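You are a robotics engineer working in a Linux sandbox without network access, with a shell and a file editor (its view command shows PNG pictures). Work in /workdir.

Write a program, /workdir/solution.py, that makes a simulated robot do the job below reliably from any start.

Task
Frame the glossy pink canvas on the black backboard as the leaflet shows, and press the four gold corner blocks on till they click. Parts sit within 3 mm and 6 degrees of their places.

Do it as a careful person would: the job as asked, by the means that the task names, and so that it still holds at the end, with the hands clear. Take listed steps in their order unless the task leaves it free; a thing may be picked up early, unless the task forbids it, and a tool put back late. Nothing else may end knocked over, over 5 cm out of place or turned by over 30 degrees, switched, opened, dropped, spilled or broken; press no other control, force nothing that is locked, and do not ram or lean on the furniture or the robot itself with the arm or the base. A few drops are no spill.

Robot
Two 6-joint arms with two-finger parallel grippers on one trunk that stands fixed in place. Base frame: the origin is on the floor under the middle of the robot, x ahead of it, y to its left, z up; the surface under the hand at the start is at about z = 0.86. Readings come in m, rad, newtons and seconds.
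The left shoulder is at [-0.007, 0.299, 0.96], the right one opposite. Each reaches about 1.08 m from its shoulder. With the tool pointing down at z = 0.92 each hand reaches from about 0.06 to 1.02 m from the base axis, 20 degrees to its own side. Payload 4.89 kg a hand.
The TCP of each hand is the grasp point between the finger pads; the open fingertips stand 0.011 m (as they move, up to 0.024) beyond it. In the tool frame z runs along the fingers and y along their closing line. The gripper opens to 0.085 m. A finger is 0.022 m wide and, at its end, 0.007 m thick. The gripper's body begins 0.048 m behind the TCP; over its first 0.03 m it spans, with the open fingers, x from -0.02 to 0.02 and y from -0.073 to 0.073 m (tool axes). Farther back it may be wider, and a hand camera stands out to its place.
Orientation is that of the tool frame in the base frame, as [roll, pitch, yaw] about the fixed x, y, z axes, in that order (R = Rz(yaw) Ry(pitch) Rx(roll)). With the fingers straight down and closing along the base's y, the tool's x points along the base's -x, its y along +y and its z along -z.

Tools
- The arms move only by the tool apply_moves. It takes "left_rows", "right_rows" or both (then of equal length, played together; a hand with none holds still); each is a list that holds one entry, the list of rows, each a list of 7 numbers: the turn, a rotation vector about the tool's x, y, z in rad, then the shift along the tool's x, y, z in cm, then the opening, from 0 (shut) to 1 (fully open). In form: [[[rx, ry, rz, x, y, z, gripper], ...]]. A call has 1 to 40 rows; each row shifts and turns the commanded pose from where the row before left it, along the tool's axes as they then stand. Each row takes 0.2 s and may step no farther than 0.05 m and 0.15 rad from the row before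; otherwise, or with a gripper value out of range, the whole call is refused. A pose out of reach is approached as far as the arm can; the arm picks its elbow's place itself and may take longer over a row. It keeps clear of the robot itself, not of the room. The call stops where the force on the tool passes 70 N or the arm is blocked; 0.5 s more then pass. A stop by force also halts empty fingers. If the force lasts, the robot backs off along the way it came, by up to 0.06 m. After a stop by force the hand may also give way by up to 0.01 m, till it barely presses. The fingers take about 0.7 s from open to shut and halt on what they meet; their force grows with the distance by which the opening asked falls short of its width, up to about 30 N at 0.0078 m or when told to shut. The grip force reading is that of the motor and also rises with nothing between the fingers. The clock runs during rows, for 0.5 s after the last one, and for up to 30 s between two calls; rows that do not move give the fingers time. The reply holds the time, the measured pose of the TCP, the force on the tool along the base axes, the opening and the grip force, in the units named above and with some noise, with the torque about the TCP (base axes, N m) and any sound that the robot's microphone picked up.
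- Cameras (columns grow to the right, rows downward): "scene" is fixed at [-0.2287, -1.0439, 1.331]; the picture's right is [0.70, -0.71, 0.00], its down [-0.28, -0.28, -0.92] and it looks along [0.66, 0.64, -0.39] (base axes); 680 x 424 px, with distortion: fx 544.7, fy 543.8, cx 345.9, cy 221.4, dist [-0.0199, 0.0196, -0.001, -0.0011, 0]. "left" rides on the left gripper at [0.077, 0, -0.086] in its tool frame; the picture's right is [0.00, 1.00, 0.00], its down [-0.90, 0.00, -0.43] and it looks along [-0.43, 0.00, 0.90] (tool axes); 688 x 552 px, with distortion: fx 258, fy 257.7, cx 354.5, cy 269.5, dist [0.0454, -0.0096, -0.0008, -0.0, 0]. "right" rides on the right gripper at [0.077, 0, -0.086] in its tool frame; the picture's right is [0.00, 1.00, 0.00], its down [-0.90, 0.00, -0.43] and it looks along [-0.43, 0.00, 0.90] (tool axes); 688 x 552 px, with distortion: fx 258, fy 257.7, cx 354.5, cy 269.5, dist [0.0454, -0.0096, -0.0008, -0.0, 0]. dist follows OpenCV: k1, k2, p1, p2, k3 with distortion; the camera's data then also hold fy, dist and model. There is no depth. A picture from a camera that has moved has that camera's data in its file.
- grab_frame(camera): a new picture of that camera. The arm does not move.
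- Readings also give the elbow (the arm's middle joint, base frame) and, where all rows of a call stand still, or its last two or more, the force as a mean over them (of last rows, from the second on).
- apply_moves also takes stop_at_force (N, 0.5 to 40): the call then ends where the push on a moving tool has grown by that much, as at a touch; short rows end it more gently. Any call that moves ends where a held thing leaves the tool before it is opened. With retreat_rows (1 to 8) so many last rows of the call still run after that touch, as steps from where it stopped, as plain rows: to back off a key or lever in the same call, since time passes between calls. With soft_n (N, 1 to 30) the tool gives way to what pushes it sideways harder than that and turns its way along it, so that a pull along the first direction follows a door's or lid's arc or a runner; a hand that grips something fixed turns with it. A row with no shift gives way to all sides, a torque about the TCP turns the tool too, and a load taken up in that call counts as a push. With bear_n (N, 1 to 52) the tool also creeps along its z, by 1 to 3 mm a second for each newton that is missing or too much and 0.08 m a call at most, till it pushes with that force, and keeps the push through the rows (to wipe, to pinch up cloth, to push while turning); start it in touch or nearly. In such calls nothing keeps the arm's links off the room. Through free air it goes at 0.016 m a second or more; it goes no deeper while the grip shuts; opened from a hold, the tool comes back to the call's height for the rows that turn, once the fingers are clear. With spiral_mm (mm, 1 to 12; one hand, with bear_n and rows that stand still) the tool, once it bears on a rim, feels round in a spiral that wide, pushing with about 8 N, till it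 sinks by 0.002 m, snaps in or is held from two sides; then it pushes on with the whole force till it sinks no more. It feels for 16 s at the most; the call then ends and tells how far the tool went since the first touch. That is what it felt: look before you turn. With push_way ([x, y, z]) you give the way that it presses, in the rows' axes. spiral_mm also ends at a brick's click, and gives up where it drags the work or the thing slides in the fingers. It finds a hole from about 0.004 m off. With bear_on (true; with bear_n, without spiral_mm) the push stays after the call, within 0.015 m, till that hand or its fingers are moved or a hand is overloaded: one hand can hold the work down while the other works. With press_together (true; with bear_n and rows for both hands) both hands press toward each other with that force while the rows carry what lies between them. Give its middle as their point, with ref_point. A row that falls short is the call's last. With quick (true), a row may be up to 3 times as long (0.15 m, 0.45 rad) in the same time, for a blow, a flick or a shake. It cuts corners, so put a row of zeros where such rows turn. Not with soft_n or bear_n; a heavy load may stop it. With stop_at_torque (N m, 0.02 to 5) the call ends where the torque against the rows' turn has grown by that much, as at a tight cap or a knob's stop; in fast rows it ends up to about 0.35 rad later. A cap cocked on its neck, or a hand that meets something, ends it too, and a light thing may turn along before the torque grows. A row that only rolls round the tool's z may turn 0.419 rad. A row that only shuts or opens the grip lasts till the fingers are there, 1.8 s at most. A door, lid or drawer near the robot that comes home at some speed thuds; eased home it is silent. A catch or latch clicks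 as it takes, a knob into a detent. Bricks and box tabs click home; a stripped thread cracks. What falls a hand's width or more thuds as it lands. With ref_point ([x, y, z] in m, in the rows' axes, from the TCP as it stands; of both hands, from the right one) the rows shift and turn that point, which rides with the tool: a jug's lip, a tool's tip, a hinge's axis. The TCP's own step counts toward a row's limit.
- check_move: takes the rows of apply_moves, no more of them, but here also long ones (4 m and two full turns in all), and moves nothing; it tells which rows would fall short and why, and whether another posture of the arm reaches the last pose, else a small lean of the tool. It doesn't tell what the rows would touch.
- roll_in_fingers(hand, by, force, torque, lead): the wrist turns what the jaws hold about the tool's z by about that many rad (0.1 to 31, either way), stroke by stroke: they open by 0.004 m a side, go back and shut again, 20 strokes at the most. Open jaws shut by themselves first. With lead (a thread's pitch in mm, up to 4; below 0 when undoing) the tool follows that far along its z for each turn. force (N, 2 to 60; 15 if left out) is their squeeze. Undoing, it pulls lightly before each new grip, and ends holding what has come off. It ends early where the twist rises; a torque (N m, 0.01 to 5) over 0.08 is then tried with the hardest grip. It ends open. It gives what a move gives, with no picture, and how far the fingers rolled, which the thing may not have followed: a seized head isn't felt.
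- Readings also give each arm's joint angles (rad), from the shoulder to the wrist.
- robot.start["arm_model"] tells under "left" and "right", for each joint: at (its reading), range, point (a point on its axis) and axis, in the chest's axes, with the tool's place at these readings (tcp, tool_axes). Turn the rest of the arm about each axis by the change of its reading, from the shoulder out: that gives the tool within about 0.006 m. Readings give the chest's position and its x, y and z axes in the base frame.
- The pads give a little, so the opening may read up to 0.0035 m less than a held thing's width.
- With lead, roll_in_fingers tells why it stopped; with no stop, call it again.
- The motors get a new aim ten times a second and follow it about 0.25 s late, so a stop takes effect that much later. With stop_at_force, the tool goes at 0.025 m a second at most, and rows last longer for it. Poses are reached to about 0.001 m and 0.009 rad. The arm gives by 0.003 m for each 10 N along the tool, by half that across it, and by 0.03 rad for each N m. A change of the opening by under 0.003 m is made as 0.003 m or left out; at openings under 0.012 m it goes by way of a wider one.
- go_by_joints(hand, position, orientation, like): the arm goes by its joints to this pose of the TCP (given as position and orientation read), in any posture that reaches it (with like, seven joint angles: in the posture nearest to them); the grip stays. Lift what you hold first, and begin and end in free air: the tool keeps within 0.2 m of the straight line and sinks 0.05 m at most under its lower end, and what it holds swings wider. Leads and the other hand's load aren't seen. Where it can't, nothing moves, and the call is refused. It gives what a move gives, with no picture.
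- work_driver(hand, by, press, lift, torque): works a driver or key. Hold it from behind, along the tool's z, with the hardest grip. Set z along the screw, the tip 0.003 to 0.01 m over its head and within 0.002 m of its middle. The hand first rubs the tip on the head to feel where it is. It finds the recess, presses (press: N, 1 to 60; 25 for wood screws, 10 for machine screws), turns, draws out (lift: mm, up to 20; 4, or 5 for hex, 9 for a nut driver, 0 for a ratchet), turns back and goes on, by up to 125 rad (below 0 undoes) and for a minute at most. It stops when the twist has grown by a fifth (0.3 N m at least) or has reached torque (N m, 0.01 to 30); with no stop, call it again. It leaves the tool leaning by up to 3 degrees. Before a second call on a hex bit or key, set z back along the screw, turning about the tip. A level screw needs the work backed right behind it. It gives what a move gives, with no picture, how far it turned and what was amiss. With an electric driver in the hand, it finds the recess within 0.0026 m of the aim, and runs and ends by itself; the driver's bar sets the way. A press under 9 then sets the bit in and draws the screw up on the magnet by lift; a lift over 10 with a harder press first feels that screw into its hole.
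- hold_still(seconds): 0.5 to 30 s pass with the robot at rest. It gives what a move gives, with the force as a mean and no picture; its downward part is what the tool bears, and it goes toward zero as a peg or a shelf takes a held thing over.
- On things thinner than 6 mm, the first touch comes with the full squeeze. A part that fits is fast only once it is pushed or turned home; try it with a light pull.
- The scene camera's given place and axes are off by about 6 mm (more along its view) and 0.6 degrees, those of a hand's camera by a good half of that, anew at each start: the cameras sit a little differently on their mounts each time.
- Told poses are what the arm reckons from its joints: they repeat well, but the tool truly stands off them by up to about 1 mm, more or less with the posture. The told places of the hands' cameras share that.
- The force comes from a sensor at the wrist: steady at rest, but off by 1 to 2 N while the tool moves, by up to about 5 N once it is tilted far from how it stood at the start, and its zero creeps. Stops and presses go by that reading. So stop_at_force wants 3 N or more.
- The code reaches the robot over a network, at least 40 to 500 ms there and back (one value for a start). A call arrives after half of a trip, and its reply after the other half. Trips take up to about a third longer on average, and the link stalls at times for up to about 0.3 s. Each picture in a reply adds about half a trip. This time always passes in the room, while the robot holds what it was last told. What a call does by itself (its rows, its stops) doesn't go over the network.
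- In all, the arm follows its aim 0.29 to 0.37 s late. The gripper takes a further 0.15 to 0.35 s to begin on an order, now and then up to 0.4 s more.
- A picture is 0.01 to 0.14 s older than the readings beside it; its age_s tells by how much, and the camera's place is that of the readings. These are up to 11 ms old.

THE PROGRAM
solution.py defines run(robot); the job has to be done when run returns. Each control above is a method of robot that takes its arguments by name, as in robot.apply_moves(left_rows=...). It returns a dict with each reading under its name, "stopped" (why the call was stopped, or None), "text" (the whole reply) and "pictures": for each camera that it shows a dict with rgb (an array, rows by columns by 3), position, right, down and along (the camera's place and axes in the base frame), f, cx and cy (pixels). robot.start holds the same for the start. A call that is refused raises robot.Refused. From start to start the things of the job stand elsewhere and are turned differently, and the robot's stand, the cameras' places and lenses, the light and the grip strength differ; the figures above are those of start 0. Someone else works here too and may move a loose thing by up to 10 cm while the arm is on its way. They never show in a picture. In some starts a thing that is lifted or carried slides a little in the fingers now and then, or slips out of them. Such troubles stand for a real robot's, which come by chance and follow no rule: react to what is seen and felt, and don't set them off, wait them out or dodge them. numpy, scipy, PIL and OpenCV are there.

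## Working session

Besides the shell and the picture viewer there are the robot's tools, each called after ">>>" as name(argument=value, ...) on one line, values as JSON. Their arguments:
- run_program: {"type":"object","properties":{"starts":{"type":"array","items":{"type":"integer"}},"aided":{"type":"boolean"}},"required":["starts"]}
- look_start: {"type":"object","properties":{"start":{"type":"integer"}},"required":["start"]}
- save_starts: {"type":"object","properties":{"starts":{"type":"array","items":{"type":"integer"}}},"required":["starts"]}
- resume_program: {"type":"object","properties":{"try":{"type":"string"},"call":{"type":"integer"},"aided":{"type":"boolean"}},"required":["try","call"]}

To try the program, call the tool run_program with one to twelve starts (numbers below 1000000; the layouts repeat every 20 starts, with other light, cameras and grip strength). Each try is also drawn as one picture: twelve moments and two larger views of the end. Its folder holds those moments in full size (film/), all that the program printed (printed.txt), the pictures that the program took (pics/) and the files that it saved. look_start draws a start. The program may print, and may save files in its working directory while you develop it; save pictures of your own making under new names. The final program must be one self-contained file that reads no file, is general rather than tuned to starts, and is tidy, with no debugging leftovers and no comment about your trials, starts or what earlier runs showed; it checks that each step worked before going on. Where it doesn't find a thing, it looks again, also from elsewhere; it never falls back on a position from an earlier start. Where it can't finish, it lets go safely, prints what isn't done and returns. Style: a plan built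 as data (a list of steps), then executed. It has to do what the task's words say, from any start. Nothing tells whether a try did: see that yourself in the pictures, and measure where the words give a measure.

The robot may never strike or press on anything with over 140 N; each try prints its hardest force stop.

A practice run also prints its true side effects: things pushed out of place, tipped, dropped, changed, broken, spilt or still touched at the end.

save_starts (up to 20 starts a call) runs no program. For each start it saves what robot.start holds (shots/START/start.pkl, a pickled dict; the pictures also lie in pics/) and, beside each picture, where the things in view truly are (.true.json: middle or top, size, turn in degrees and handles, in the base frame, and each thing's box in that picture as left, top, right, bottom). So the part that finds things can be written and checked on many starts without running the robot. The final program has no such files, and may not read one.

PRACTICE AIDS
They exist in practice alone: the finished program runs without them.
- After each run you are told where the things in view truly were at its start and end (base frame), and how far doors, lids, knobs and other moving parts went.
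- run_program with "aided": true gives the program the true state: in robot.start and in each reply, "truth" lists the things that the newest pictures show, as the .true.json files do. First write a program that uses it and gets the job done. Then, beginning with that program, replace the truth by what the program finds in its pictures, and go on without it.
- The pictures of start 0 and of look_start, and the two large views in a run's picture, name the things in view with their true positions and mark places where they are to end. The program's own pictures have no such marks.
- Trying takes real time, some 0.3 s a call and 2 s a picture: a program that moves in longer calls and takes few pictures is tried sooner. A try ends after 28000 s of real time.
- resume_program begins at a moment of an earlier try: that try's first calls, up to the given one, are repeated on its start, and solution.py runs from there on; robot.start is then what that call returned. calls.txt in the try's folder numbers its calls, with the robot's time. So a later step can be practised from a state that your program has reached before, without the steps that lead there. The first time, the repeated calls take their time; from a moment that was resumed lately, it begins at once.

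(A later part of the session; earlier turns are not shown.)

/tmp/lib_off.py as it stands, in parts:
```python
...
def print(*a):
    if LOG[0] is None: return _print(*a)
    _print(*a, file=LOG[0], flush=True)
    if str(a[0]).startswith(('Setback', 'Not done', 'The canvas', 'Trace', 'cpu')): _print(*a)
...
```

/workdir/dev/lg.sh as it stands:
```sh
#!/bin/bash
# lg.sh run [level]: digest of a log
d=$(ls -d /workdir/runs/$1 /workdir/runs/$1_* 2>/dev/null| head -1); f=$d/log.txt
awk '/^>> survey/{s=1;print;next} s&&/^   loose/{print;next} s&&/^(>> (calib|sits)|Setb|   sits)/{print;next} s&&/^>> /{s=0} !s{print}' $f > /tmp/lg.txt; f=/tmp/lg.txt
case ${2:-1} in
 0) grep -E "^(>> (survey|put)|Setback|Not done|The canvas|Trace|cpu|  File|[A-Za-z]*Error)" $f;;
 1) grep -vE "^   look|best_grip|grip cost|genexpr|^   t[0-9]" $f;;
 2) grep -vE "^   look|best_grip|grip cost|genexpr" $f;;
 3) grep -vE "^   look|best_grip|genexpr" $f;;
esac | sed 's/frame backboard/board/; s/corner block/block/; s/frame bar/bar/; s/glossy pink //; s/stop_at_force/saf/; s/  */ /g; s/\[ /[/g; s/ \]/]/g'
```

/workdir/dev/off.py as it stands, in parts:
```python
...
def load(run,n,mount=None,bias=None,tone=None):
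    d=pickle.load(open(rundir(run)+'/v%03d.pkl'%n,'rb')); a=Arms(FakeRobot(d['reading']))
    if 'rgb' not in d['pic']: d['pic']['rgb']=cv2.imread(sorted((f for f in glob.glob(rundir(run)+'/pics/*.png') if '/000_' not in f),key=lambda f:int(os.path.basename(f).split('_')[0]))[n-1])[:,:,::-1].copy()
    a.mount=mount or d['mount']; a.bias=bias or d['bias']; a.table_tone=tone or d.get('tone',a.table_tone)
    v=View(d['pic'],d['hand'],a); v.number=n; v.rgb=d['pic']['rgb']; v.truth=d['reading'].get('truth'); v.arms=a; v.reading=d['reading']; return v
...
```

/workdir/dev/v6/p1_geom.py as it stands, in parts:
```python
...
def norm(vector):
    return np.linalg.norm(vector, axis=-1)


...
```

>>> run_program(starts=[20,22,25,30,32,34,35,36,38,39], aided=true)

```text
start 20: the program ran to its end; ended at 986 s after 572 calls; force stops 0; side effects: none; picture: runs/025_start20/film.png
truly, at the start (base frame, m): frame backboard middle [0.393, -0.162, 0.876], turned -90.0 degrees; glossy pink canvas middle [0.388, 0.034, 0.899], turned -89.0 degrees; frame bar middle [0.406, -0.305, 0.883], turned 0.0 degrees; frame bar middle [0.395, -0.351, 0.883], turned -3.0 degrees; frame bar middle [0.401, -0.39, 0.883], turned 0.0 degrees; frame bar middle [0.443, -0.447, 0.883], turned -12.0 degrees; corner block middle [0.555, 0.118, 0.877], turned -15.0 degrees; corner block middle [0.537, 0.275, 0.873], turned 98.0 degrees; corner block middle [0.342, 0.2, 0.873], turned -116.0 degrees; corner block middle [0.654, -0.038, 0.873], turned -141.0 degrees; brush case lid middle [0.686, -0.497, 0.898], turned to -0.0 degrees (shut 0.0, open 105.0); brush case middle [0.692, -0.496, 0.874], turned 109.0 degrees; stir stick middle [0.598, 0.177, 0.937], turned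 -35.0 degrees; framing leaflet middle [0.425, -0.73, 0.993], turned -105.0 degrees; painting block middle [0.388, 0.034, 0.875], turned -89.0 degrees; corner block holder middle [0.517, 0.09, 0.87], turned -90.0 degrees
truly, at the end (base frame, m): frame backboard middle [0.393, -0.162, 0.876], turned -90.0 degrees; glossy pink canvas middle [0.394, -0.162, 0.892], turned -90.0 degrees; frame bar middle [0.393, -0.071, 0.892], turned 0.0 degrees; frame bar middle [0.484, -0.162, 0.892], turned -90.0 degrees; frame bar middle [0.302, -0.163, 0.892], turned 90.0 degrees; frame bar middle [0.393, -0.253, 0.892], turned 0.0 degrees; corner block middle [0.484, -0.071, 0.898], turned 0.0 degrees; corner block middle [0.302, -0.071, 0.898], turned 90.0 degrees; corner block middle [0.484, -0.253, 0.898], turned -90.0 degrees; corner block middle [0.302, -0.253, 0.898], turned -90.0 degrees; alcohol spray bottle trigger middle [0.62, 0.341, 1.04], turned to -0.0 degrees (shut 0.0, open 20.0); alcohol spray bottle middle [0.61, 0.37, 0.972], turned 110.0 degrees; stir stick middle [0.604, 0.226, 0.937], turned -157.0 degrees; framing leaflet middle [0.425, -0.73, 0.993], turned -105.0 degrees; stir stick middle [0.606, 0.173, 0.937], turned -20.0 degrees; stir stick middle [0.643, 0.197, 0.937], turned 82.0 degrees
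truly, parts that move: brush case lid turns from 0 (shut) to 105 (open) degrees: -0 at the start, -0 to -0 on the way, -0 at the end; alcohol spray bottle trigger turns from 0 (shut) to 20 (open) degrees: -0 at the start, -0 to -0 on the way, -0 at the end; heat gun switch slides from 0 (shut) to 12 (open) mm: 0 at the start, 0 to 0 on the way, 0 at the end
Setback while trying to set the right bar: stopped in row 3 (right hand): the held thing left the tool; the commanded pose is now the measured one.
Setback while trying to set the near right block: stopped in row 6 (left hand): the held thing left the tool; the commanded pose is now the measured one.
Setback while trying to set the near left block: stopped in row 4 (left hand): the held thing left the tool; the commanded pose is now the measured one.
Setback while trying to set the near left block: the corner block is not where it was.
The canvas is framed and the four corner blocks have clicked.
cpu 184 calls 572 looks 198

start 22: the program ran to its end; ended at 751 s after 392 calls; force stops 0; side effects: none; picture: runs/025_start22/film.png
truly, at the start (base frame, m): frame backboard middle [0.457, -0.106, 0.876], turned -92.0 degrees; glossy pink canvas middle [0.427, 0.12, 0.899], turned -87.0 degrees; frame bar middle [0.48, -0.247, 0.883], turned -6.0 degrees; frame bar middle [0.502, -0.296, 0.883], turned 4.0 degrees; frame bar middle [0.441, -0.342, 0.883], turned 1.0 degrees; frame bar middle [0.45, -0.406, 0.883], turned -1.0 degrees; corner block middle [0.491, 0.345, 0.873], turned 59.0 degrees; corner block middle [0.473, 0.269, 0.873], turned 124.0 degrees; corner block middle [0.649, -0.123, 0.873], turned -27.0 degrees; corner block middle [0.72, 0.033, 0.873], turned 62.0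 degrees; stir stick middle [0.648, 0.227, 0.937], turned -35.0 degrees; corner block holder middle [0.567, 0.14, 0.87], turned -90.0 degrees; stir stick middle [0.654, 0.276, 0.937], turned -157.0 degrees; stir stick middle [0.693, 0.247, 0.937], turned 82.0 degrees; painting block middle [0.427, 0.12, 0.875], turned -87.0 degrees; dust pick middle [0.655, 0.08, 0.865], turned 94.0 degrees
truly, at the end (base frame, m): frame backboard middle [0.457, -0.106, 0.876], turned -92.0 degrees; glossy pink canvas middle [0.457, -0.107, 0.892], turned -92.0 degrees; frame bar middle [0.366, -0.103, 0.892], turned 88.0 degrees; frame bar middle [0.46, -0.015, 0.892], turned -2.0 degrees; frame bar middle [0.548, -0.11, 0.892], turned 88.0 degrees; frame bar middle [0.454, -0.197, 0.892], turned -2.0 degrees; corner block middle [0.363, -0.194, 0.898], turned 88.0 degrees; corner block middle [0.545, -0.2, 0.898], turned 178.0 degrees; corner block middle [0.551, -0.018, 0.898], turned 179.0 degrees; corner block middle [0.369, -0.012, 0.898], turned 88.0 degrees; alcohol spray bottle trigger middle [0.67, 0.391, 1.04], turned to -0.0 degrees (shut 0.0, open 20.0); framing leaflet middle [0.485, -0.665, 0.993], turned -101.0 degrees; alcohol spray bottle middle [0.66, 0.42, 0.972], turned 110.0 degrees; stir stick middle [0.654, 0.276, 0.937], turned -157.0 degrees; stir stick middle [0.648, 0.227, 0.937], turned -35.0 degrees; painting block middle [0.427, 0.12, 0.875], turned -87.0 degrees
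truly, parts that move: alcohol spray bottle trigger turns from 0 (shut) to 20 (open) degrees: -0 at the start, -0 to -0 on the way, -0 at the end; brush case lid turns from 0 (shut) to 105 (open) degrees: -0 at the start, -0 to -0 on the way, -0 at the end; heat gun switch slides from 0 (shut) to 12 (open) mm: 0 at the start, 0 to 0 on the way, 0 at the end
The canvas is framed and the four corner blocks have clicked.
cpu 72 calls 392 looks 116

start 25: the program ran to its end; ended at 842 s after 402 calls; force stops 0; side effects: none; picture: runs/025_start25/film.png
truly, at the start (base frame, m): frame backboard middle [0.49, 0.053, 0.876], turned -7.0 degrees; glossy pink canvas middle [0.478, 0.261, 0.899], turned -90.0 degrees; frame bar middle [0.522, -0.088, 0.883], turned -2.0 degrees; frame bar middle [0.501, -0.153, 0.883], turned -175.0 degrees; frame bar middle [0.527, -0.2, 0.883], turned -2.0 degrees; frame bar middle [0.485, -0.254, 0.883], turned 5.0 degrees; corner block middle [0.7, 0.09, 0.873], turned -78.0 degrees; corner block middle [0.758, 0.206, 0.873], turned -144.0 degrees; corner block middle [0.504, 0.432, 0.873], turned 91.0 degrees; corner block middle [0.585, 0.263, 0.877], turned -130.0 degrees; painting block middle [0.478, 0.261, 0.875], turned -90.0 degrees; corner block holder middle [0.617, 0.29, 0.87], turned -90.0 degrees; stir stick middle [0.698, 0.377, 0.937], turned -35.0 degrees; dust pick middle [0.705, 0.23, 0.865], turned 94.0 degrees; stir stick middle [0.704, 0.426, 0.937], turned -157.0 degrees; stir stick middle [0.743, 0.397, 0.937], turned 82.0 degrees
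truly, at the end (base frame, m): frame backboard middle [0.49, 0.053, 0.876], turned -7.0 degrees; glossy pink canvas middle [0.491, 0.054, 0.892], turned -97.0 degrees; frame bar middle [0.4, 0.064, 0.892], turned 83.0 degrees; frame bar middle [0.58, 0.042, 0.892], turned -97.0 degrees; frame bar middle [0.501, 0.144, 0.892], turned -7.0 degrees; frame bar middle [0.479, -0.037, 0.892], turned -7.0 degrees; corner block middle [0.411, 0.155, 0.898], turned 83.0 degrees; corner block middle [0.591, 0.132, 0.898], turned -7.0 degrees; corner block middle [0.388, -0.026, 0.898], turned 83.0 degrees; corner block middle [0.569, -0.048, 0.898], turned 173.0 degrees; framing leaflet middle [0.515, -0.514, 0.993], turned -104.0 degrees; painting block middle [0.478, 0.261, 0.875], turned -90.0 degrees; alcohol spray bottle trigger middle [0.72, 0.541, 1.04], turned to -0.0 degrees (shut 0.0, open 20.0); stir stick middle [0.698, 0.377, 0.937], turned -35.0 degrees; stir stick middle [0.704, 0.426, 0.937], turned -157.0 degrees; corner block holder middle [0.617, 0.29, 0.87], turned -90.0 degrees
truly, parts that move: brush case lid turns from 0 (shut) to 105 (open) degrees: -0 at the start, -0 to -0 on the way, -0 at the end; alcohol spray bottle trigger turns from 0 (shut) to 20 (open) degrees: -0 at the start, -0 to -0 on the way, -0 at the end
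The canvas is framed and the four corner blocks have clicked.
cpu 90 calls 402 looks 117

start 30: the program ran to its end; ended at 678 s after 412 calls; force stops 0; side effects: none; picture: runs/025_start30/film.png
truly, at the start (base frame, m): frame backboard middle [0.393, 0.059, 0.876], turned 91.0 degrees; glossy pink canvas middle [0.388, 0.265, 0.899], turned -90.0 degrees; frame bar middle [0.378, -0.094, 0.883], turned -3.0 degrees; frame bar middle [0.421, -0.145, 0.883], turned -2.0 degrees; frame bar middle [0.429, -0.199, 0.883], turned -176.0 degrees; frame bar middle [0.434, -0.253, 0.883], turned 169.0 degrees; corner block middle [0.392, 0.425, 0.873], turned 32.0 degrees; corner block middle [0.557, 0.21, 0.877], turned -52.0 degrees; corner block middle [0.602, 0.104, 0.873], turned 146.0 degrees; corner block middle [0.512, 0.455, 0.873], turned -152.0 degrees; stir stick middle [0.598, 0.377, 0.937], turned -35.0 degrees; stir stick middle [0.604, 0.426, 0.937], turned -157.0 degrees; stir stick middle [0.643, 0.397, 0.937], turned 82.0 degrees; alcohol spray bottle trigger middle [0.62, 0.541, 1.04], turned to -0.0 degrees (shut 0.0, open 20.0); stick pot middle [0.615, 0.4, 0.895], turned 90.0 degrees; corner block holder middle [0.517, 0.29, 0.87], turned -90.0 degrees
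truly, at the end (base frame, m): frame backboard middle [0.393, 0.059, 0.876], turned 91.0 degrees; glossy pink canvas middle [0.393, 0.059, 0.892], turned -89.0 degrees; frame bar middle [0.303, 0.058, 0.892], turned -89.0 degrees; frame bar middle [0.484, 0.061, 0.892], turned -89.0 degrees; frame bar middle [0.392, 0.15, 0.892], turned -179.0 degrees; frame bar middle [0.395, -0.031, 0.892], turned -179.0 degrees; corner block middle [0.304, -0.033, 0.898], turned 91.0 degrees; corner block middle [0.483, 0.152, 0.898], turned 1.0 degrees; corner block middle [0.301, 0.149, 0.898], turned 91.0 degrees; corner block middle [0.486, -0.03, 0.898], turned -179.0 degrees; framing leaflet middle [0.429, -0.533, 0.993], turned -102.0 degrees; stir stick middle [0.598, 0.377, 0.937], turned -35.0 degrees; painting block middle [0.388, 0.265, 0.875], turned -90.0 degrees; stir stick middle [0.604, 0.426, 0.937], turned -157.0 degrees; stir stick middle [0.643, 0.397, 0.937], turned 82.0 degrees; alcohol spray bottle middle [0.61, 0.57, 0.972], turned 110.0 degrees
truly, parts that move: alcohol spray bottle trigger turns from 0 (shut) to 20 (open) degrees: -0 at the start, -0 to -0 on the way, -0 at the end; brush case lid turns from 0 (shut) to 105 (open) degrees: -0 at the start, -0 to -0 on the way, -0 at the end
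The canvas is framed and the four corner blocks have clicked.
cpu 89 calls 412 looks 118

start 32: the program ran to its end; ended at 756 s after 390 calls; force stops 0; side effects: none; picture: runs/025_start32/film.png
truly, at the start (base frame, m): frame backboard middle [0.477, -0.099, 0.876], turned -83.0 degrees; glossy pink canvas middle [0.391, 0.123, 0.899], turned -86.0 degrees; frame bar middle [0.443, -0.249, 0.883], turned -3.0 degrees; frame bar middle [0.438, -0.303, 0.883], turned -6.0 degrees; frame bar middle [0.422, -0.363, 0.883], turned 9.0 degrees; frame bar middle [0.481, -0.422, 0.883], turned -4.0 degrees; corner block middle [0.394, 0.254, 0.873], turned 178.0 degrees; corner block middle [0.51, 0.369, 0.873], turned 114.0 degrees; corner block middle [0.557, 0.156, 0.88], turned 172.0 degrees; corner block middle [0.643, -0.162, 0.873], turned -113.0 degrees; painting block middle [0.391, 0.123, 0.875], turned -86.0 degrees; stir stick middle [0.648, 0.227, 0.937], turned -35.0 degrees; corner block holder middle [0.567, 0.14, 0.87], turned -90.0 degrees; stir stick middle [0.654, 0.276, 0.937], turned -157.0 degrees; stir stick middle [0.693, 0.247, 0.937], turned 82.0 degrees; dust pick middle [0.655, 0.08, 0.865], turned 94.0 degrees
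truly, at the end (base frame, m): frame backboard middle [0.477, -0.099, 0.876], turned -83.0 degrees; glossy pink canvas middle [0.477, -0.099, 0.892], turned -83.0 degrees; frame bar middle [0.387, -0.111, 0.892], turned -83.0 degrees; frame bar middle [0.567, -0.088, 0.892], turned -83.0 degrees; frame bar middle [0.466, -0.009, 0.892], turned 8.0 degrees; frame bar middle [0.489, -0.19, 0.892], turned 8.0 degrees; corner block middle [0.399, -0.201, 0.898], turned 97.0 degrees; corner block middle [0.579, -0.178, 0.898], turned -172.0 degrees; corner block middle [0.556, 0.003, 0.898], turned 7.0 degrees; corner block middle [0.375, -0.02, 0.898], turned -82.0 degrees; framing leaflet middle [0.478, -0.682, 0.993], turned -104.0 degrees; alcohol spray bottle middle [0.66, 0.42, 0.972], turned 110.0 degrees; stir stick middle [0.654, 0.276, 0.937], turned -157.0 degrees; stir stick middle [0.648, 0.227, 0.937], turned -35.0 degrees; painting block middle [0.391, 0.123, 0.875], turned -86.0 degrees; stir stick middle [0.693, 0.247, 0.937], turned 82.0 degrees
truly, parts that move: alcohol spray bottle trigger turns from 0 (shut) to 20 (open) degrees: -0 at the start, -0 to -0 on the way, -0 at the end; brush case lid turns from 0 (shut) to 105 (open) degrees: -0 at the start, -0 to -0 on the way, -0 at the end; heat gun switch slides from 0 (shut) to 12 (open) mm: 0 at the start, 0 to 0 on the way, 0 at the end
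The canvas is framed and the four corner blocks have clicked.
cpu 93 calls 390 looks 118

start 34: the program ran to its end; ended at 891 s after 508 calls; force stops 0; side effects: none; picture: runs/025_start34/film.png
truly, at the start (base frame, m): frame backboard middle [0.361, 0.012, 0.876], turned -91.0 degrees; glossy pink canvas middle [0.338, 0.215, 0.899], turned -90.0 degrees; frame bar middle [0.368, -0.148, 0.883], turned 1.0 degrees; frame bar middle [0.384, -0.195, 0.883], turned 6.0 degrees; frame bar middle [0.34, -0.25, 0.883], turned -5.0 degrees; frame bar middle [0.378, -0.296, 0.883], turned -5.0 degrees; corner block middle [0.367, 0.315, 0.873], turned -110.0 degrees; corner block middle [0.508, 0.193, 0.877], turned 23.0 degrees; corner block middle [0.34, 0.456, 0.873], turned 154.0 degrees; corner block middle [0.509, 0.012, 0.873], turned -117.0 degrees; stir stick middle [0.548, 0.327, 0.937], turned -35.0 degrees; stir stick middle [0.554, 0.376, 0.937], turned -157.0 degrees; stir stick middle [0.593, 0.347, 0.937], turned 82.0 degrees; brush case lid middle [0.636, -0.347, 0.898], turned to -0.0 degrees (shut 0.0, open 105.0); alcohol spray bottle middle [0.56, 0.52, 0.972], turned 110.0 degrees; stick pot middle [0.565, 0.35, 0.895], turned 90.0 degrees
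truly, at the end (base frame, m): frame backboard middle [0.361, 0.012, 0.876], turned -91.0 degrees; glossy pink canvas middle [0.361, 0.013, 0.892], turned -91.0 degrees; frame bar middle [0.452, 0.011, 0.892], turned 89.0 degrees; frame bar middle [0.362, 0.103, 0.892], turned -1.0 degrees; frame bar middle [0.27, 0.013, 0.892], turned 89.0 degrees; frame bar middle [0.36, -0.079, 0.892], turned -1.0 degrees; corner block middle [0.451, -0.08, 0.898], turned 180.0 degrees; corner block middle [0.269, -0.078, 0.898], turned 89.0 degrees; corner block middle [0.271, 0.104, 0.898], turned 89.0 degrees; corner block middle [0.453, 0.102, 0.898], turned -1.0 degrees; framing leaflet middle [0.381, -0.565, 0.993], turned -103.0 degrees; stir stick middle [0.548, 0.327, 0.937], turned -35.0 degrees; alcohol spray bottle middle [0.56, 0.52, 0.972], turned 110.0 degrees; stir stick middle [0.593, 0.347, 0.937], turned 82.0 degrees; stick pot middle [0.565, 0.35, 0.895], turned 90.0 degrees; painting block middle [0.338, 0.215, 0.875], turned -90.0 degrees
truly, parts that move: brush case lid turns from 0 (shut) to 105 (open) degrees: -0 at the start, -0 to -0 on the way, -0 at the end; alcohol spray bottle trigger turns from 0 (shut) to 20 (open) degrees: -0 at the start, -0 to -0 on the way, -0 at the end; heat gun switch slides from 0 (shut) to 12 (open) mm: 0 at the start, 0 to 0 on the way, 0 at the end
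Setback while trying to set the near bar: stopped in row 4 (right hand): the held thing left the tool; the commanded pose is now the measured one.
The canvas is framed and the four corner blocks have clicked.
cpu 145 calls 508 looks 147

start 35: the program ran to its end; ended at 684 s after 391 calls; force stops 0; side effects: none; picture: runs/025_start35/film.png
truly, at the start (base frame, m): frame backboard middle [0.409, -0.053, 0.876], turned -90.0 degrees; glossy pink canvas middle [0.344, 0.155, 0.899], turned -82.0 degrees; frame bar middle [0.372, -0.205, 0.883], turned -2.0 degrees; frame bar middle [0.415, -0.249, 0.883], turned -3.0 degrees; frame bar middle [0.405, -0.295, 0.883], turned 0.0 degrees; frame bar middle [0.454, -0.357, 0.883], turned -15.0 degrees; corner block middle [0.49, 0.291, 0.877], turned 178.0 degrees; corner block middle [0.394, 0.35, 0.873], turned 84.0 degrees; corner block middle [0.606, -0.069, 0.873], turned 72.0 degrees; corner block middle [0.647, 0.076, 0.873], turned -155.0 degrees; painting block middle [0.344, 0.155, 0.875], turned -82.0 degrees; corner block holder middle [0.527, 0.201, 0.87], turned -95.0 degrees; stir stick middle [0.598, 0.277, 0.937], turned -35.0 degrees; dust pick middle [0.605, 0.13, 0.865], turned 94.0 degrees; brush case lid middle [0.686, -0.397, 0.898], turned to -0.0 degrees (shut 0.0, open 105.0); brush case middle [0.691, -0.396, 0.874], turned 109.0 degrees
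truly, at the end (base frame, m): frame backboard middle [0.41, -0.054, 0.876], turned -90.0 degrees; glossy pink canvas middle [0.409, -0.053, 0.892], turned -90.0 degrees; frame bar middle [0.319, -0.053, 0.892], turned -91.0 degrees; frame bar middle [0.5, -0.055, 0.892], turned -90.0 degrees; frame bar middle [0.41, 0.037, 0.892], turned 0.0 degrees; frame bar middle [0.409, -0.144, 0.892], turned -1.0 degrees; corner block middle [0.5, -0.145, 0.898], turned -180.0 degrees; corner block middle [0.318, -0.144, 0.898], turned 90.0 degrees; corner block middle [0.319, 0.038, 0.898], turned -90.0 degrees; corner block middle [0.501, 0.037, 0.898], turned -2.0 degrees; alcohol spray bottle trigger middle [0.62, 0.441, 1.04], turned to -0.0 degrees (shut 0.0, open 20.0); framing leaflet middle [0.428, -0.633, 0.993], turned -104.0 degrees; alcohol spray bottle middle [0.61, 0.47, 0.972], turned 110.0 degrees; stir stick middle [0.604, 0.326, 0.937], turned -157.0 degrees; stir stick middle [0.598, 0.277, 0.937], turned -35.0 degrees; stir stick middle [0.643, 0.297, 0.937], turned 82.0 degrees
truly, parts that move: brush case lid turns from 0 (shut) to 105 (open) degrees: -0 at the start, -0 to -0 on the way, -0 at the end; alcohol spray bottle trigger turns from 0 (shut) to 20 (open) degrees: -0 at the start, -0 to -0 on the way, -0 at the end; heat gun switch slides from 0 (shut) to 12 (open) mm: 0 at the start, 0 to 0 on the way, 0 at the end
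The canvas is framed and the four corner blocks have clicked.
cpu 105 calls 391 looks 117

start 36: the program ran to its end; ended at 691 s after 390 calls; force stops 0; side effects: none; picture: runs/025_start36/film.png
truly, at the start (base frame, m): frame backboard middle [0.499, -0.016, 0.876], turned -89.0 degrees; glossy pink canvas middle [0.483, 0.213, 0.899], turned -96.0 degrees; frame bar middle [0.474, -0.152, 0.883], turned -6.0 degrees; frame bar middle [0.469, -0.195, 0.883], turned 1.0 degrees; frame bar middle [0.541, -0.246, 0.883], turned -5.0 degrees; frame bar middle [0.494, -0.308, 0.883], turned 10.0 degrees; corner block middle [0.642, 0.035, 0.873], turned -153.0 degrees; corner block middle [0.619, 0.233, 0.881], turned -134.0 degrees; corner block middle [0.513, 0.395, 0.873], turned 52.0 degrees; corner block middle [0.683, -0.029, 0.873], turned 118.0 degrees; stir stick middle [0.698, 0.327, 0.937], turned -35.0 degrees; stir stick middle [0.704, 0.376, 0.937], turned -157.0 degrees; alcohol spray bottle trigger middle [0.72, 0.491, 1.04], turned to -0.0 degrees (shut 0.0, open 20.0); stir stick middle [0.743, 0.347, 0.937], turned 82.0 degrees; stick pot middle [0.715, 0.35, 0.895], turned 90.0 degrees; corner block holder middle [0.623, 0.245, 0.87], turned -90.0 degrees
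truly, at the end (base frame, m): frame backboard middle [0.5, -0.017, 0.876], turned -90.0 degrees; glossy pink canvas middle [0.5, -0.017, 0.892], turned -90.0 degrees; frame bar middle [0.409, -0.017, 0.892], turned -90.0 degrees; frame bar middle [0.591, -0.016, 0.892], turned -90.0 degrees; frame bar middle [0.499, 0.075, 0.892], turned 0.0 degrees; frame bar middle [0.5, -0.108, 0.892], turned 0.0 degrees; corner block middle [0.59, 0.075, 0.898], turned 0.0 degrees; corner block middle [0.408, 0.074, 0.898], turned 90.0 degrees; corner block middle [0.409, -0.108, 0.898], turned 90.0 degrees; corner block middle [0.591, -0.107, 0.898], turned 0.0 degrees; framing leaflet middle [0.53, -0.574, 0.993], turned -102.0 degrees; painting block middle [0.483, 0.213, 0.875], turned -95.0 degrees; alcohol spray bottle trigger middle [0.72, 0.491, 1.04], turned to -0.0 degrees (shut 0.0, open 20.0); stir stick middle [0.704, 0.376, 0.937], turned -157.0 degrees; stir stick middle [0.698, 0.327, 0.937], turned -35.0 degrees; alcohol spray bottle middle [0.71, 0.52, 0.972], turned 110.0 degrees
truly, parts that move: alcohol spray bottle trigger turns from 0 (shut) to 20 (open) degrees: -0 at the start, -0 to -0 on the way, -0 at the end; brush case lid turns from 0 (shut) to 105 (open) degrees: -0 at the start, -0 to -0 on the way, -0 at the end
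The canvas is framed and the four corner blocks have clicked.
cpu 73 calls 390 looks 115

start 38: the program ran to its end; ended at 636 s after 409 calls; force stops 0; side effects: none; picture: runs/025_start38/film.png
truly, at the start (base frame, m): frame backboard middle [0.38, 0.007, 0.876], turned -94.0 degrees; glossy pink canvas middle [0.352, 0.222, 0.899], turned -89.0 degrees; frame bar middle [0.414, -0.148, 0.883], turned -8.0 degrees; frame bar middle [0.355, -0.195, 0.883], turned 0.0 degrees; frame bar middle [0.36, -0.249, 0.883], turned 6.0 degrees; frame bar middle [0.371, -0.301, 0.883], turned 0.0 degrees; corner block middle [0.483, 0.269, 0.881], turned -95.0 degrees; corner block middle [0.611, 0.123, 0.873], turned -133.0 degrees; corner block middle [0.345, 0.403, 0.873], turned 94.0 degrees; corner block middle [0.421, 0.419, 0.873], turned 99.0 degrees; stir stick middle [0.548, 0.327, 0.937], turned -35.0 degrees; alcohol spray bottle trigger middle [0.57, 0.491, 1.04], turned to -0.0 degrees (shut 0.0, open 20.0); stir stick middle [0.593, 0.347, 0.937], turned 82.0 degrees; stir stick middle [0.554, 0.376, 0.937], turned -157.0 degrees; stick pot middle [0.565, 0.35, 0.895], turned 90.0 degrees; brush case lid middle [0.636, -0.347, 0.898], turned to -0.0 degrees (shut 0.0, open 105.0)
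truly, at the end (base frame, m): frame backboard middle [0.381, 0.008, 0.876], turned -94.0 degrees; glossy pink canvas middle [0.38, 0.008, 0.892], turned -94.0 degrees; frame bar middle [0.289, 0.014, 0.892], turned 86.0 degrees; frame bar middle [0.472, 0.002, 0.892], turned 86.0 degrees; frame bar middle [0.386, 0.099, 0.892], turned -4.0 degrees; frame bar middle [0.375, -0.083, 0.892], turned -4.0 degrees; corner block middle [0.296, 0.104, 0.898], turned 87.0 degrees; corner block middle [0.466, -0.089, 0.898], turned 176.0 degrees; corner block middle [0.477, 0.093, 0.898], turned -3.0 degrees; corner block middle [0.284, -0.077, 0.898], turned 87.0 degrees; alcohol spray bottle trigger middle [0.57, 0.491, 1.04], turned to -0.0 degrees (shut 0.0, open 20.0); framing leaflet middle [0.392, -0.549, 0.993], turned -99.0 degrees; stir stick middle [0.554, 0.376, 0.937], turned -157.0 degrees; stir stick middle [0.547, 0.327, 0.937], turned -38.0 degrees; alcohol spray bottle middle [0.56, 0.52, 0.972], turned 110.0 degrees; stir stick middle [0.593, 0.347, 0.937], turned 82.0 degrees
truly, parts that move: alcohol spray bottle trigger turns from 0 (shut) to 20 (open) degrees: -0 at the start, -0 to -0 on the way, -0 at the end; brush case lid turns from 0 (shut) to 105 (open) degrees: -0 at the start, -0 to -0 on the way, -0 at the end; heat gun switch slides from 0 (shut) to 12 (open) mm: 0 at the start, 0 to 0 on the way, 0 at the end
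The canvas is framed and the four corner blocks have clicked.
cpu 90 calls 409 looks 115

start 39: the program ran to its end; ended at 612 s after 391 calls; force stops 0; side effects: none; picture: runs/025_start39/film.png
truly, at the start (base frame, m): frame backboard middle [0.449, -0.044, 0.876], turned -91.0 degrees; glossy pink canvas middle [0.428, 0.154, 0.899], turned -88.0 degrees; frame bar middle [0.424, -0.203, 0.883], turned 5.0 degrees; frame bar middle [0.51, -0.252, 0.883], turned -2.0 degrees; frame bar middle [0.498, -0.291, 0.883], turned 3.0 degrees; frame bar middle [0.444, -0.342, 0.883], turned 8.0 degrees; corner block middle [0.398, 0.296, 0.873], turned 136.0 degrees; corner block middle [0.59, 0.025, 0.873], turned -112.0 degrees; corner block middle [0.624, -0.111, 0.873], turned 173.0 degrees; corner block middle [0.557, 0.324, 0.877], turned 121.0 degrees; painting block middle [0.428, 0.154, 0.875], turned -88.0 degrees; stir stick middle [0.648, 0.277, 0.937], turned -35.0 degrees; corner block holder middle [0.58, 0.207, 0.87], turned -85.0 degrees; stir stick middle [0.654, 0.326, 0.937], turned -157.0 degrees; dust pick middle [0.655, 0.13, 0.865], turned 94.0 degrees; stir stick middle [0.693, 0.297, 0.937], turned 82.0 degrees
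truly, at the end (base frame, m): frame backboard middle [0.449, -0.045, 0.876], turned -91.0 degrees; glossy pink canvas middle [0.449, -0.045, 0.892], turned -91.0 degrees; frame bar middle [0.451, 0.046, 0.892], turned -1.0 degrees; frame bar middle [0.448, -0.136, 0.892], turned -1.0 degrees; frame bar middle [0.359, -0.044, 0.892], turned 89.0 degrees; frame bar middle [0.541, -0.047, 0.892], turned 89.0 degrees; corner block middle [0.357, -0.135, 0.898], turned 90.0 degrees; corner block middle [0.36, 0.047, 0.898], turned 89.0 degrees; corner block middle [0.542, 0.045, 0.898], turned 179.0 degrees; corner block middle [0.539, -0.137, 0.898], turned 179.0 degrees; framing leaflet middle [0.478, -0.632, 0.993], turned -104.0 degrees; alcohol spray bottle trigger middle [0.67, 0.441, 1.04], turned to -0.0 degrees (shut 0.0, open 20.0); alcohol spray bottle middle [0.66, 0.47, 0.972], turned 110.0 degrees; stir stick middle [0.654, 0.326, 0.937], turned -157.0 degrees; stir stick middle [0.648, 0.277, 0.937], turned -35.0 degrees; painting block middle [0.428, 0.154, 0.875], turned -88.0 degrees
truly, parts that move: alcohol spray bottle trigger turns from 0 (shut) to 20 (open) degrees: -0 at the start, -0 to -0 on the way, -0 at the end; brush case lid turns from 0 (shut) to 105 (open) degrees: -0 at the start, -0 to -0 on the way, -0 at the end; heat gun switch slides from 0 (shut) to 12 (open) mm: 0 at the start, 0 to 0 on the way, 0 at the end
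The canvas is framed and the four corner blocks have clicked.
cpu 67 calls 391 looks 117
```

```bash
cd /workdir/dev; cat > stick.py <<'EOF'
import glob, pickle, sys, numpy as np
for run in sys.argv[1:]:
    seen={}
    for f in sorted(glob.glob(f'/workdir/runs/{run}/v*.pkl')):
        d=pickle.load(open(f,'rb')); r=d['reading']
        for t in r.get('truth') or []:
            if t['name'] in ('frame bar','corner block','glossy pink canvas','frame backboard'): continue
            c=np.array(t['centre']); L=seen.setdefault(t['name'],[])
            m=[e for e in L if np.linalg.norm(e[0]-c)<0.03]
            if not m: L.append([c,t.get('yaw',0),f[-8:]]); continue
            e=min(m,key=lambda e:np.linalg.norm(e[0]-c))
            if np.linalg.norm(e[0]-c)>0.002 or abs((e[1] or 0)-(t.get('yaw') or 0))>2:
                print(run,t['name'],e[0],e[1],'->',c,t.get('yaw'),'between',e[2],f[-8:],'call',d['call']); e[0],e[1]=c,t.get('yaw',0)
            e[2]=f[-8:]
EOF
python3 stick.py $(cd ../runs; ls -d 025_* 018_*) | cut -c1-200; ./lg.sh 025_start20 1 | grep -E "^(>> (set_part|pick|hand|put|tow|survey)|Setb| loose (bar|block)| meeting)" | cut -c1-150
```

```text
018_start26 dust pick [0.755 0.032 0.865] 67.0 -> [0.755 0.032 0.865] 38.0 between v119.pkl v120.pkl call 335
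018_start28 dust pick [0.648 0.192 0.865] -10.0 -> [0.648 0.192 0.865] -15.0 between v068.pkl v069.pkl call 224
018_start28 dust pick [0.648 0.192 0.865] -15.0 -> [0.648 0.192 0.865] 165.0 between v080.pkl v081.pkl call 277
018_start28 corner block holder [0.517 0.24  0.87 ] -90.0 -> [0.519 0.243 0.87 ] -90.0 between v093.pkl v094.pkl call 337
018_start29 dust pick [0.655 0.13  0.865] 1.0 -> [0.655 0.13  0.865] 8.0 between v126.pkl v127.pkl call 330
018_start33 brush case lid [ 0.686 -0.447  0.898] 0 -> [ 0.69  -0.447  0.898] None between v084.pkl v095.pkl call 258
018_start33 brush case [ 0.691 -0.446  0.874] 109.0 -> [ 0.695 -0.446  0.874] 107.0 between v084.pkl v097.pkl call 261
025_start20 stir stick [0.598 0.177 0.937] -35.0 -> [0.606 0.173 0.937] -20.0 between v132.pkl v133.pkl call 381
025_start36 corner block holder [0.623 0.245 0.87 ] -90.0 -> [0.625 0.245 0.87 ] -90.0 between v102.pkl v103.pkl call 339
025_start38 stir stick [0.548 0.327 0.937] -35.0 -> [0.547 0.327 0.937] -38.0 between v106.pkl v107.pkl call 371
>> survey t7 call 6
 loose bar [400.4 -389.6 860.2] rpy[-0.1 -0.2 0.3] err [-0.6 0.4 0.2] T 0.0 0
 loose bar [442.1 -447.2 860.] rpy[-0.2 -0. 168.2] err [-0.9 -0.3 0.] T -12.0 0
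 loose bar [394.7 -351.1 860.4] rpy[-0.1 0.2 177.3] err [-0.4 -0.1 0.4] T -3.0 0
 loose bar [405.4 -305.3 860.1] rpy[0.1 -0.1 0.3] err [-0.6 -0.3 0.1] T 0.0 0
 loose block [632.2 -56. 869.9] rpy[1.2 84. 40.6] err [0.1 -0. -0.1] T -141.0 84
 loose block [532.3 302.9 871.5] rpy[11.6 85.5 -71.2] err [-19.1 156.7 -3.3] T -15.0 94
 loose block [330.3 175.3 870.1] rpy[-1.7 82.6 62.1] err [0.8 0.7 0.8] T -116.0 84
 loose block [528.2 125. 879.4] rpy[166.5 86.3 151.2] err [0.7 -0.5 0.6] T -15.0 94
>> set_part [0. 91. 8.5] rpy[0. 0. 0.] t157 call 78
>> pick [405.4 -305.3 860.1] rpy[0.1 -0.1 0.3] [0. 91. 8.5] rpy[0. 0. 0.] t157 call 78
>> set_part [91. 0. 8.5] rpy[0. 0. 90.] t196 call 105
>> pick [394.7 -351.1 860.4] rpy[-0.1 0.2 177.3] [91. 0. 8.5] rpy[0. 0. 90.] t196 call 105
>> set_part [-91. 0. 8.5] rpy[0. 0. -90.] t229 call 130
>> pick [400.4 -389.6 860.2] rpy[-0.1 -0.2 0.3] [-91. 0. 8.5] rpy[0. 0. -90.] t229 call 130
>> set_part [0. -91. 8.5] rpy[0. 0. 0.] t262 call 155
>> pick [442.1 -447.2 860.] rpy[-0.2 -0. 168.2] [0. -91. 8.5] rpy[0. 0. 0.] t262 call 155
Setback while trying to set the right bar: stopped in row 3 (right hand): the held thing left the tool; the commanded pose is now the measured one.
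>> survey t284 call 169
 loose bar [430.5 -442.4 860.2] rpy[-0. 0.1 163.2] err [-0.5 -0.4 0.2] T -17.0 0
 loose block [632. -55.6 871.4] rpy[-20.4 83.8 18.1] err [0.2 0.1 1.2] T -141.0 84
 loose block [528.3 125. 879.1] rpy[166.8 87.2 151.3] err [0.7 -0.6 0.8] T -15.0 94
 loose block [531.2 301.9 872.] rpy[-62.9 73.8 -147.4] err [-2.6 -1.2 2.7] T 98.0 84
 loose block [329.2 174.2 870.4] rpy[20.8 83.5 84.] err [0. -0.5 0.4] T -116.0 84
>> set_part [0. 91. 8.5] rpy[0. 0. 0.] t310 call 197
>> set_part [91. 0. 8.5] rpy[0. 0. 90.] t310 call 197
>> set_part [-91. 0. 8.5] rpy[0. 0. -90.] t310 call 197
>> set_part [0. -91. 8.5] rpy[0. 0. 0.] t310 call 197
>> pick [430.5 -442.4 860.2] rpy[-0. 0.1 163.2] [0. -91. 8.5] rpy[0. 0. 0.] t310 call 197
>> set_part [-91. -91. 8.5] rpy[0. 0. 0.] t370 call 223
>> pick [329.2 174.2 870.4] rpy[20.8 83.5 84.] [-91. -91. 8.5] rpy[0. 0. 0.] t370 call 223
>> hand_over left t393 call 238
 meeting [410. 213.1 938.] rpy[-0. 46. -90.] [-0. -1. -0.] [0. 0. 0.046] 0.4s
Setback while trying to set the near right block: stopped in row 6 (left hand): the held thing left the tool; the commanded pose is now the measured o
>> survey t401 call 243
 loose block [633. -56.4 871.4] rpy[-39.5 82.9 -0.4] err [1. -0.4 1.2] T -141.0 84
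 loose block [528.4 125.4 878.9] rpy[143.3 86.5 127.9] err [0.8 -0.2 0.5] T -15.0 94
 loose block [333.6 127.8 870.5] rpy[-24.6 83.2 35.] err [-0.1 0.3 0.5] T -30.0 84
 loose block [532.8 302. 870.8] rpy[-0.4 84.7 -82.9] err [-0.5 -1.1 0.5] T 98.0 84
>> set_part [0. 91. 8.5] rpy[0. 0. 0.] t429 call 271
>> set_part [91. 0. 8.5] rpy[0. 0. 90.] t429 call 271
>> set_part [-91. 0. 8.5] rpy[0. 0. -90.] t429 call 271
>> set_part [0. -91. 8.5] rpy[0. 0. 0.] t429 call 271
>> set_part [-91. -91. 8.5] rpy[0. 0. 0.] t429 call 271
>> pick [633. -56.4 871.4] rpy[-39.5 82.9 -0.4] [-91. -91. 8.5] rpy[0. 0. 0.] t429 call 271
>> hand_over right t471 call 283
 meeting [530. -32.2 937.2] rpy[-0.2 44.5 89.8] [0. 1. 0.] [0. 0. 0.046] 0.3s
>> set_part [91. -91. 8.5] rpy[0. 0. 0.] t530 call 318
>> pick [333.6 127.8 870.5] rpy[-24.6 83.2 35.] [91. -91. 8.5] rpy[0. 0. 0.] t530 call 318
>> hand_over left t547 call 330
 meeting [410. 153.7 938.7] rpy[-0. 47.1 -90.] [-0. -1. -0.] [0. 0. 0.046] 0.3s
>> set_part [91. 91. 8.5] rpy[0. 0. 0.] t608 call 364
>> pick [528.4 125.4 878.9] rpy[143.3 86.5 127.9] [91. 91. 8.5] rpy[0. 0. 0.] t608 call 364
>> hand_over left t631 call 378
 meeting [530. 93.2 938.1] rpy[-0. 46.1 -90.] [-0. -1. -0.] [0. 0. 0.046] 0.3s
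>> set_part [-91. 91. 8.5] rpy[0. 0. 0.] t688 call 412
>> pick [532.8 302. 870.8] rpy[-0.4 84.7 -82.9] [-91. 91. 8.5] rpy[0. 0. 0.] t688 call 412
>> hand_over left t713 call 426
 meeting [470. 273. 938.] rpy[-0.1 45.9 -90.2] [-0. -1. -0.] [0. 0. 0.046] 0.2s
Setback while trying to set the near left block: stopped in row 4 (left hand): the held thing left the tool; the commanded pose is now the measured on
>> survey t721 call 431
 loose block [538. 349.3 871.] rpy[-42.1 79.4 -103.6] err [-0.3 -1.4 1.8] T 28.0 84
>> set_part [0. 91. 8.5] rpy[0. 0. 0.] t751 call 459
>> set_part [91. 0. 8.5] rpy[0. 0. 90.] t751 call 459
>> set_part [-91. 0. 8.5] rpy[0. 0. -90.] t751 call 459
>> set_part [0. -91. 8.5] rpy[0. 0. 0.] t751 call 459
>> set_part [-91. -91. 8.5] rpy[0. 0. 0.] t751 call 459
>> set_part [91. -91. 8.5] rpy[0. 0. 0.] t751 call 459
>> set_part [91. 91. 8.5] rpy[0. 0. 0.] t751 call 459
>> set_part [-91. 91. 8.5] rpy[0. 0. 0.] t751 call 459
>> tow [538. 349.3 871.] rpy[-42.1 79.4 -103.6] left t751 call 459
>> pick [486.9 351.7 870.3] rpy[-21.7 81.7 -84.7] [-91. 91. 8.5] rpy[0. 0. 0.] t798 call 467
Setback while trying to set the near left block: the block is not where it was.
>> survey t808 call 473
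 loose block [530.5 356.7 870.] rpy[-12.7 83.5 -86.3] err [-0.5 -1.4 0.2] T 107.0 84
>> set_part [0. 91. 8.5] rpy[0. 0. 0.] t837 call 501
>> set_part [91. 0. 8.5] rpy[0. 0. 90.] t837 call 501
>> set_part [-91. 0. 8.5] rpy[0. 0. -90.] t837 call 501
>> set_part [0. -91. 8.5] rpy[0. 0. 0.] t837 call 501
>> set_part [-91. -91. 8.5] rpy[0. 0. 0.] t837 call 501
>> set_part [91. -91. 8.5] rpy[0. 0. 0.] t837 call 501
>> set_part [91. 91. 8.5] rpy[0. 0. 0.] t837 call 501
>> set_part [-91. 91. 8.5] rpy[0. 0. 0.] t837 call 501
>> tow [530.5 356.7 870.] rpy[-12.7 83.5 -86.3] left t837 call 501
>> pick [486.4 281.6 870.2] rpy[-13.4 82.7 -86.] [-91. 91. 8.5] rpy[0. 0. 0.] t873 call 509
>> hand_over left t891 call 521
 meeting [470. 273.1 938.1] rpy[-0.1 46.1 -90.2] [-0. -1. -0.] [0. 0. 0.046] 0.2s
```

```bash
cd /workdir/dev; awk '/^>> pick \[528/{s=1} s{print} /look 135/{exit}' ../runs/025_start20/log.txt | grep -v genexpr | cut -c1-190; cat mont.py; cat p2b_find.py | sed -n 60,151p; ls ../runs/025_start20/pics | head -3
```

```text
>> pick [528.4 125.4 878.9] rpy[143.3  86.5 127.9] [91.  91.   8.5] rpy[0. 0. 0.] t608 call 364
>> best_grip [528.4 125.4 878.9] rpy[143.3  86.5 127.9] [91.  91.   8.5] rpy[0. 0. 0.] t608 call 364
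   grip cost 13.3 left [549.4 118.7 899.7] rpy[177.9  -2.8 164.6] [0.002 0.    0.021] 0.016 0.1s
   t614 c366 r [ 360.2 -419.3 1179.7] e[ 0.2  0.7 -0.3] F[-1.1, -0.1, -0.2] op 0.0
>> best_grip [528.4 125.4 878.9] rpy[143.3  86.5 127.9] [91.  91.   8.5] rpy[0. 0. 0.]  t614 call 366
   grip cost 13.3 left [549.4 118.7 899.7] rpy[177.9  -2.8 164.6] [0.002 0.    0.021] 0.016 0.1s
   t618 c368 l [552.  114.3 989.3] e[-0.9 -0.  -0.3] F[-0.8, -0.1, -1.1] op 35.2
   look 130 left call 369
  L located corner block [130] 0.84 n116 [527.9 125.4 875.6] rpy[ -8.7  89.9 -23.9] moved 3.4 3.6 err [ 0.4 -0.1 -1.4] T -15.0 94
>> best_grip [527.9 125.4 875.6] rpy[ -8.7  89.9 -23.9] [91.  91.   8.5] rpy[0. 0. 0.]  t618 call 369
   grip cost 13.4 left [543.3 121.2 897.5] rpy[-180.     0.1  164.8] [0.002 0.    0.016] 0.016 0.1s
   t621 c371 l [543.3 121.5 937.4] e[ 0.   0.3 -0.1] F[-1.3, 0.1, -0.2] op 35.2
   look 131 left call 372
  L located corner block [130, 131] 0.79 n228 [528.9 125.3 875.8] rpy[171.9  89.  156.6] moved 1.0 1.1 err [ 1.4 -0.2 -1.6] T -15.0 94
   t623 c373 l [544.2 120.7 926.7] e[-0.  -0.4 -0.7] F[-0.8, -0.1, 0.1] op 35.2
   t626 c374 l [544.3 120.7 898.1] e[ 0.  -0.4  0.7] F[-1.7, -0.2, -0.2] op 35.2 stop_at_force
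   t628 c375 l [544.2 120.7 898.3] e[-0.1  0.   0.2] F[-1.3, -0.3, -0.7] op 20.0
   t630 c376 l [544.7 121.2 909.2] e[ 0.4  0.1 -0.2] F[-1.0, -0.3, -0.6] op 20.0
   t631 c377 l [544.1 121.2 939.2] e[-0.5  0.1  0. ] F[-1.1, -0.4, -1.2] op 20.0
   look 132 left call 378
  L regard corner block [132] 0.88 n55 [528.2 125.8 918.6] rpy[-176.9   87.7  168.1] moved 1.9 1.1 err [ 0.7  0.5 -0.5] T -6.0 94
>> hand_over left t631 call 378
>> meeting left t631 call 378
   meeting [530.   93.2 938.1] rpy[ -0.   46.1 -90. ] [-0. -1. -0.] [0.    0.    0.046] 0.3s
   t636 c380 l [530.   97.1 964.5] e[0.4 0.6 0.1] F[-1.0, 3.3, -2.0] op 20.0
   look 133 left call 381
  L regard corner block [133] 0.80 n59 [528.9  96.  939.3] rpy[ -0.6  47.7 -90.4] moved 2.9 1.6 err [ 0.  -0.1  0.5] T 89.0 48
   t641 c383 r [ 529.3  -29.6 1052.3] e[-0.6 -0.4 -0.8] F[-0.2, -0.8, -1.2] op 45.5
   t643 c384 r [ 528.9   19.3 1009.4] e[-0.6  0.4 -0. ] F[-0.1, -0.5, -1.6] op 45.5
   look 134 right call 385
   look 135 left call 386
import sys,cv2,numpy as np
# mont.py out cols scale x0 y0 x1 y1 files...
out=sys.argv[1]; cols=int(sys.argv[2]); sc=float(sys.argv[3]); x0,y0,x1,y1=map(int,sys.argv[4:8])
ims=[]
for f in sys.argv[8:]:
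    i=cv2.imread(f); i=cv2.copyMakeBorder(i,0,max(0,y1-i.shape[0]),0,max(0,x1-i.shape[1]),0)
    i=cv2.resize(i[y0:y1,x0:x1],None,fx=sc,fy=sc,interpolation=cv2.INTER_CUBIC if sc>1 else cv2.INTER_AREA)
    cv2.putText(i,f.split('/')[-1][:-4],(3,14),0,0.5,(255,0,0),1); ims.append(i)
while len(ims)%cols: ims.append(ims[0]*0)
cv2.imwrite(out,np.vstack([np.hstack(ims[i:i+cols]) for i in range(0,len(ims),cols)]))
    points = grid(np.outer((-half, half + 0.5), (CELL, CELL)), CELL, [level - 0.004])[:, :, 0]
    local = carry(inverse(flat(0, 0, 0, yaw) @ rest), points.reshape(-1, 3))
    inside = (shape.distance(local) < 0).reshape(points.shape[:2]).astype(np.float32)
    soft = cv2.GaussianBlur(inside, (0, 0), 0.8)
    edge = (np.gradient(soft, axis=0) + 1j * np.gradient(soft, axis=1)) ** 2
    rim = cv2.dilate(inside, np.ones((9, 9))) - inside
    edge /= abs(edge).sum()
    return np.dstack([edge.real, edge.imag, inside / inside.sum() - 0.7 * rim / rim.sum()]).astype(np.float32)


def tabletop(views):
    """The worktop's area, from the table's front edge on."""
    bare = plan_view(views, WORKTOP, TABLE, lambda tones: (abs(tones) < (0.35, 0.1, 0.25)).all(-1))[..., 2]
    return WORKTOP + [[CELL * np.argmax(bare.mean(1) > 0.25) + 0.01, 0], [0, 0]]


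def spot(views, area, shape, tint, rest, level, period, count):
    """The likeliest poses of a shape that rests on the table as given, with their scores."""
    plan = plan_view(views, area, TABLE + level, tint)
    yaws = np.arange(0, period - 1e-6, period / round(period * np.abs(shape.boxes).max() / 0.005))
    scores = []
    for yaw in yaws:
        kernel = stencil(shape, rest, level, yaw)
        border = [len(kernel) // 2] * 4
        scores.append(cv2.matchTemplate(cv2.copyMakeBorder(plan, *border, cv2.BORDER_CONSTANT), kernel, cv2.TM_CCORR))
    best, which = np.max(scores, 0), np.argmax(scores, 0)
    peaks = np.argwhere(best == ndimage.maximum_filter(best, 15))
    peaks = sorted(map(tuple, peaks), key=lambda peak: -best[peak])[:count]
    return [(flat(*(area[0] + np.array(peak) * CELL), TABLE, yaws[which[peak]]) @ rest, best[peak]) for peak in peaks]


def coverage(views, shape, tint, frame, others):
    """How much of a shape's picture has the tint."""
    points = carry(frame, shape.core)
    values = np.concatenate([tint(view.tones(points))[view.in_sight(points, others)] for view in views])
    return values.sum() / max(len(values), len(points))


def holes_on_top(views, frame, others):
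    """Whether the pictures show a bar's dowel holes on the face that this pose takes for its top."""
    evidence = 0.0
    for view, side, (z, sign) in itertools.product(views, (1, -1), ((0, -1), (BAR_HEIGHT, 1))):
        points = carry(frame, np.array([side * DOWEL_PLACE, 0, z]) + np.outer((-0.012, -0.002, 0, 0.002, 0.012), X))
        sight = view.camera()[:3, 3] - points[2]
        facing = sign * unit(sight) @ frame[:3, 2]
        if facing > 0.3 and view.in_sight(points, others).all():
            light = view.tones(points)[:, 0]
            evidence += sign * facing / norm(sight) ** 2 * (np.clip(light[::4].min() - light[1:4].min(), 0, 0.3) - 0.1)
    return evidence > 0


class Clutter:
    """Whatever else stands on the table: the space through which the pictures show neither table nor parts."""
    STEP, LOW, FOOT = 0.006, TABLE + 0.012, TABLE + 0.045

    def __init__(self, views, area, known):
        voxels = grid(WORKTOP, self.STEP, [self.LOW, *np.arange(self.FOOT, TABLE + 0.3, self.STEP)])
        points = voxels.reshape(len(voxels), -1, 3)
        seen = filled = 0
        for view in views:
            eye, pixels = view.camera()[:3, 3], view.project(points)
            landing = eye[0] + (points[..., 0] - eye[0]) * (eye[2] - TABLE) / np.maximum(eye[2] - points[..., 2], 1e-3)
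            sees = (view.sample(pixels, view.unblocked) > 0.99) & view.inside(pixels) & (landing > area[0, 0] + 0.02)
            seen, filled = seen + sees, filled + sees * view.sample(pixels, self.foreign(view, known))
        solid = ((filled >= 0.8 * seen) & (seen >= 2)).reshape(voxels.shape[:3])
        labels = ndimage.label(solid[..., 1:])[0]
        self.covered, self.standing = solid[..., 0].astype(float), np.isin(labels, labels[..., 0]) & (labels > 0)
        self.room = ndimage.distance_transform_edt(~self.standing) * self.STEP

    @staticmethod
    def foreign(view, known):
        tones = view.tones()
        tablelike = (abs(tones) < (0.8, 0.16, 0.42)).all(-1)
        around = ndimage.median_filter((tones * tablelike[..., None])[::10, ::10], (11, 11, 1))
        against = tones - cv2.resize(around, tones.shape[1::-1])
        mask = (tones[..., 0] < -0.8) | (abs(against[..., 1]) > 0.07) | (against[..., 2] > 0.13)
        mask = cv2.morphologyEx(mask.astype(np.uint8), cv2.MORPH_OPEN, np.ones((2, 2)))
        for shape, frame in known:
            for box in shape.boxes + [[-0.004], [0.004]]:
                corners = carry(frame, np.array(list(itertools.product(*box.T))))
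                cv2.fillConvexPoly(mask, cv2.convexHull(view.project(corners).astype(np.int32)), 0)
        return cv2.dilate(mask, np.ones((7, 7))).astype(np.float32)

    def cover(self, points):
        """The share of the points that lie where something stands on the table, however low."""
        return ndimage.map_coordinates(self.covered, (points[:, :2] - WORKTOP[0]).T / self.STEP, order=0, cval=1).mean()

    def distance(self, points):
        """How far the points are from anything tall."""
        cells = (points - (*WORKTOP[0], self.FOOT)) / self.STEP
        within = np.clip(cells, 0, np.array(self.room.shape) - 1)
        return np.hypot(ndimage.map_coordinates(self.room, within.T, order=1), norm(cells - within) * self.STEP)
000_left.json
000_left.png
000_right.json
```

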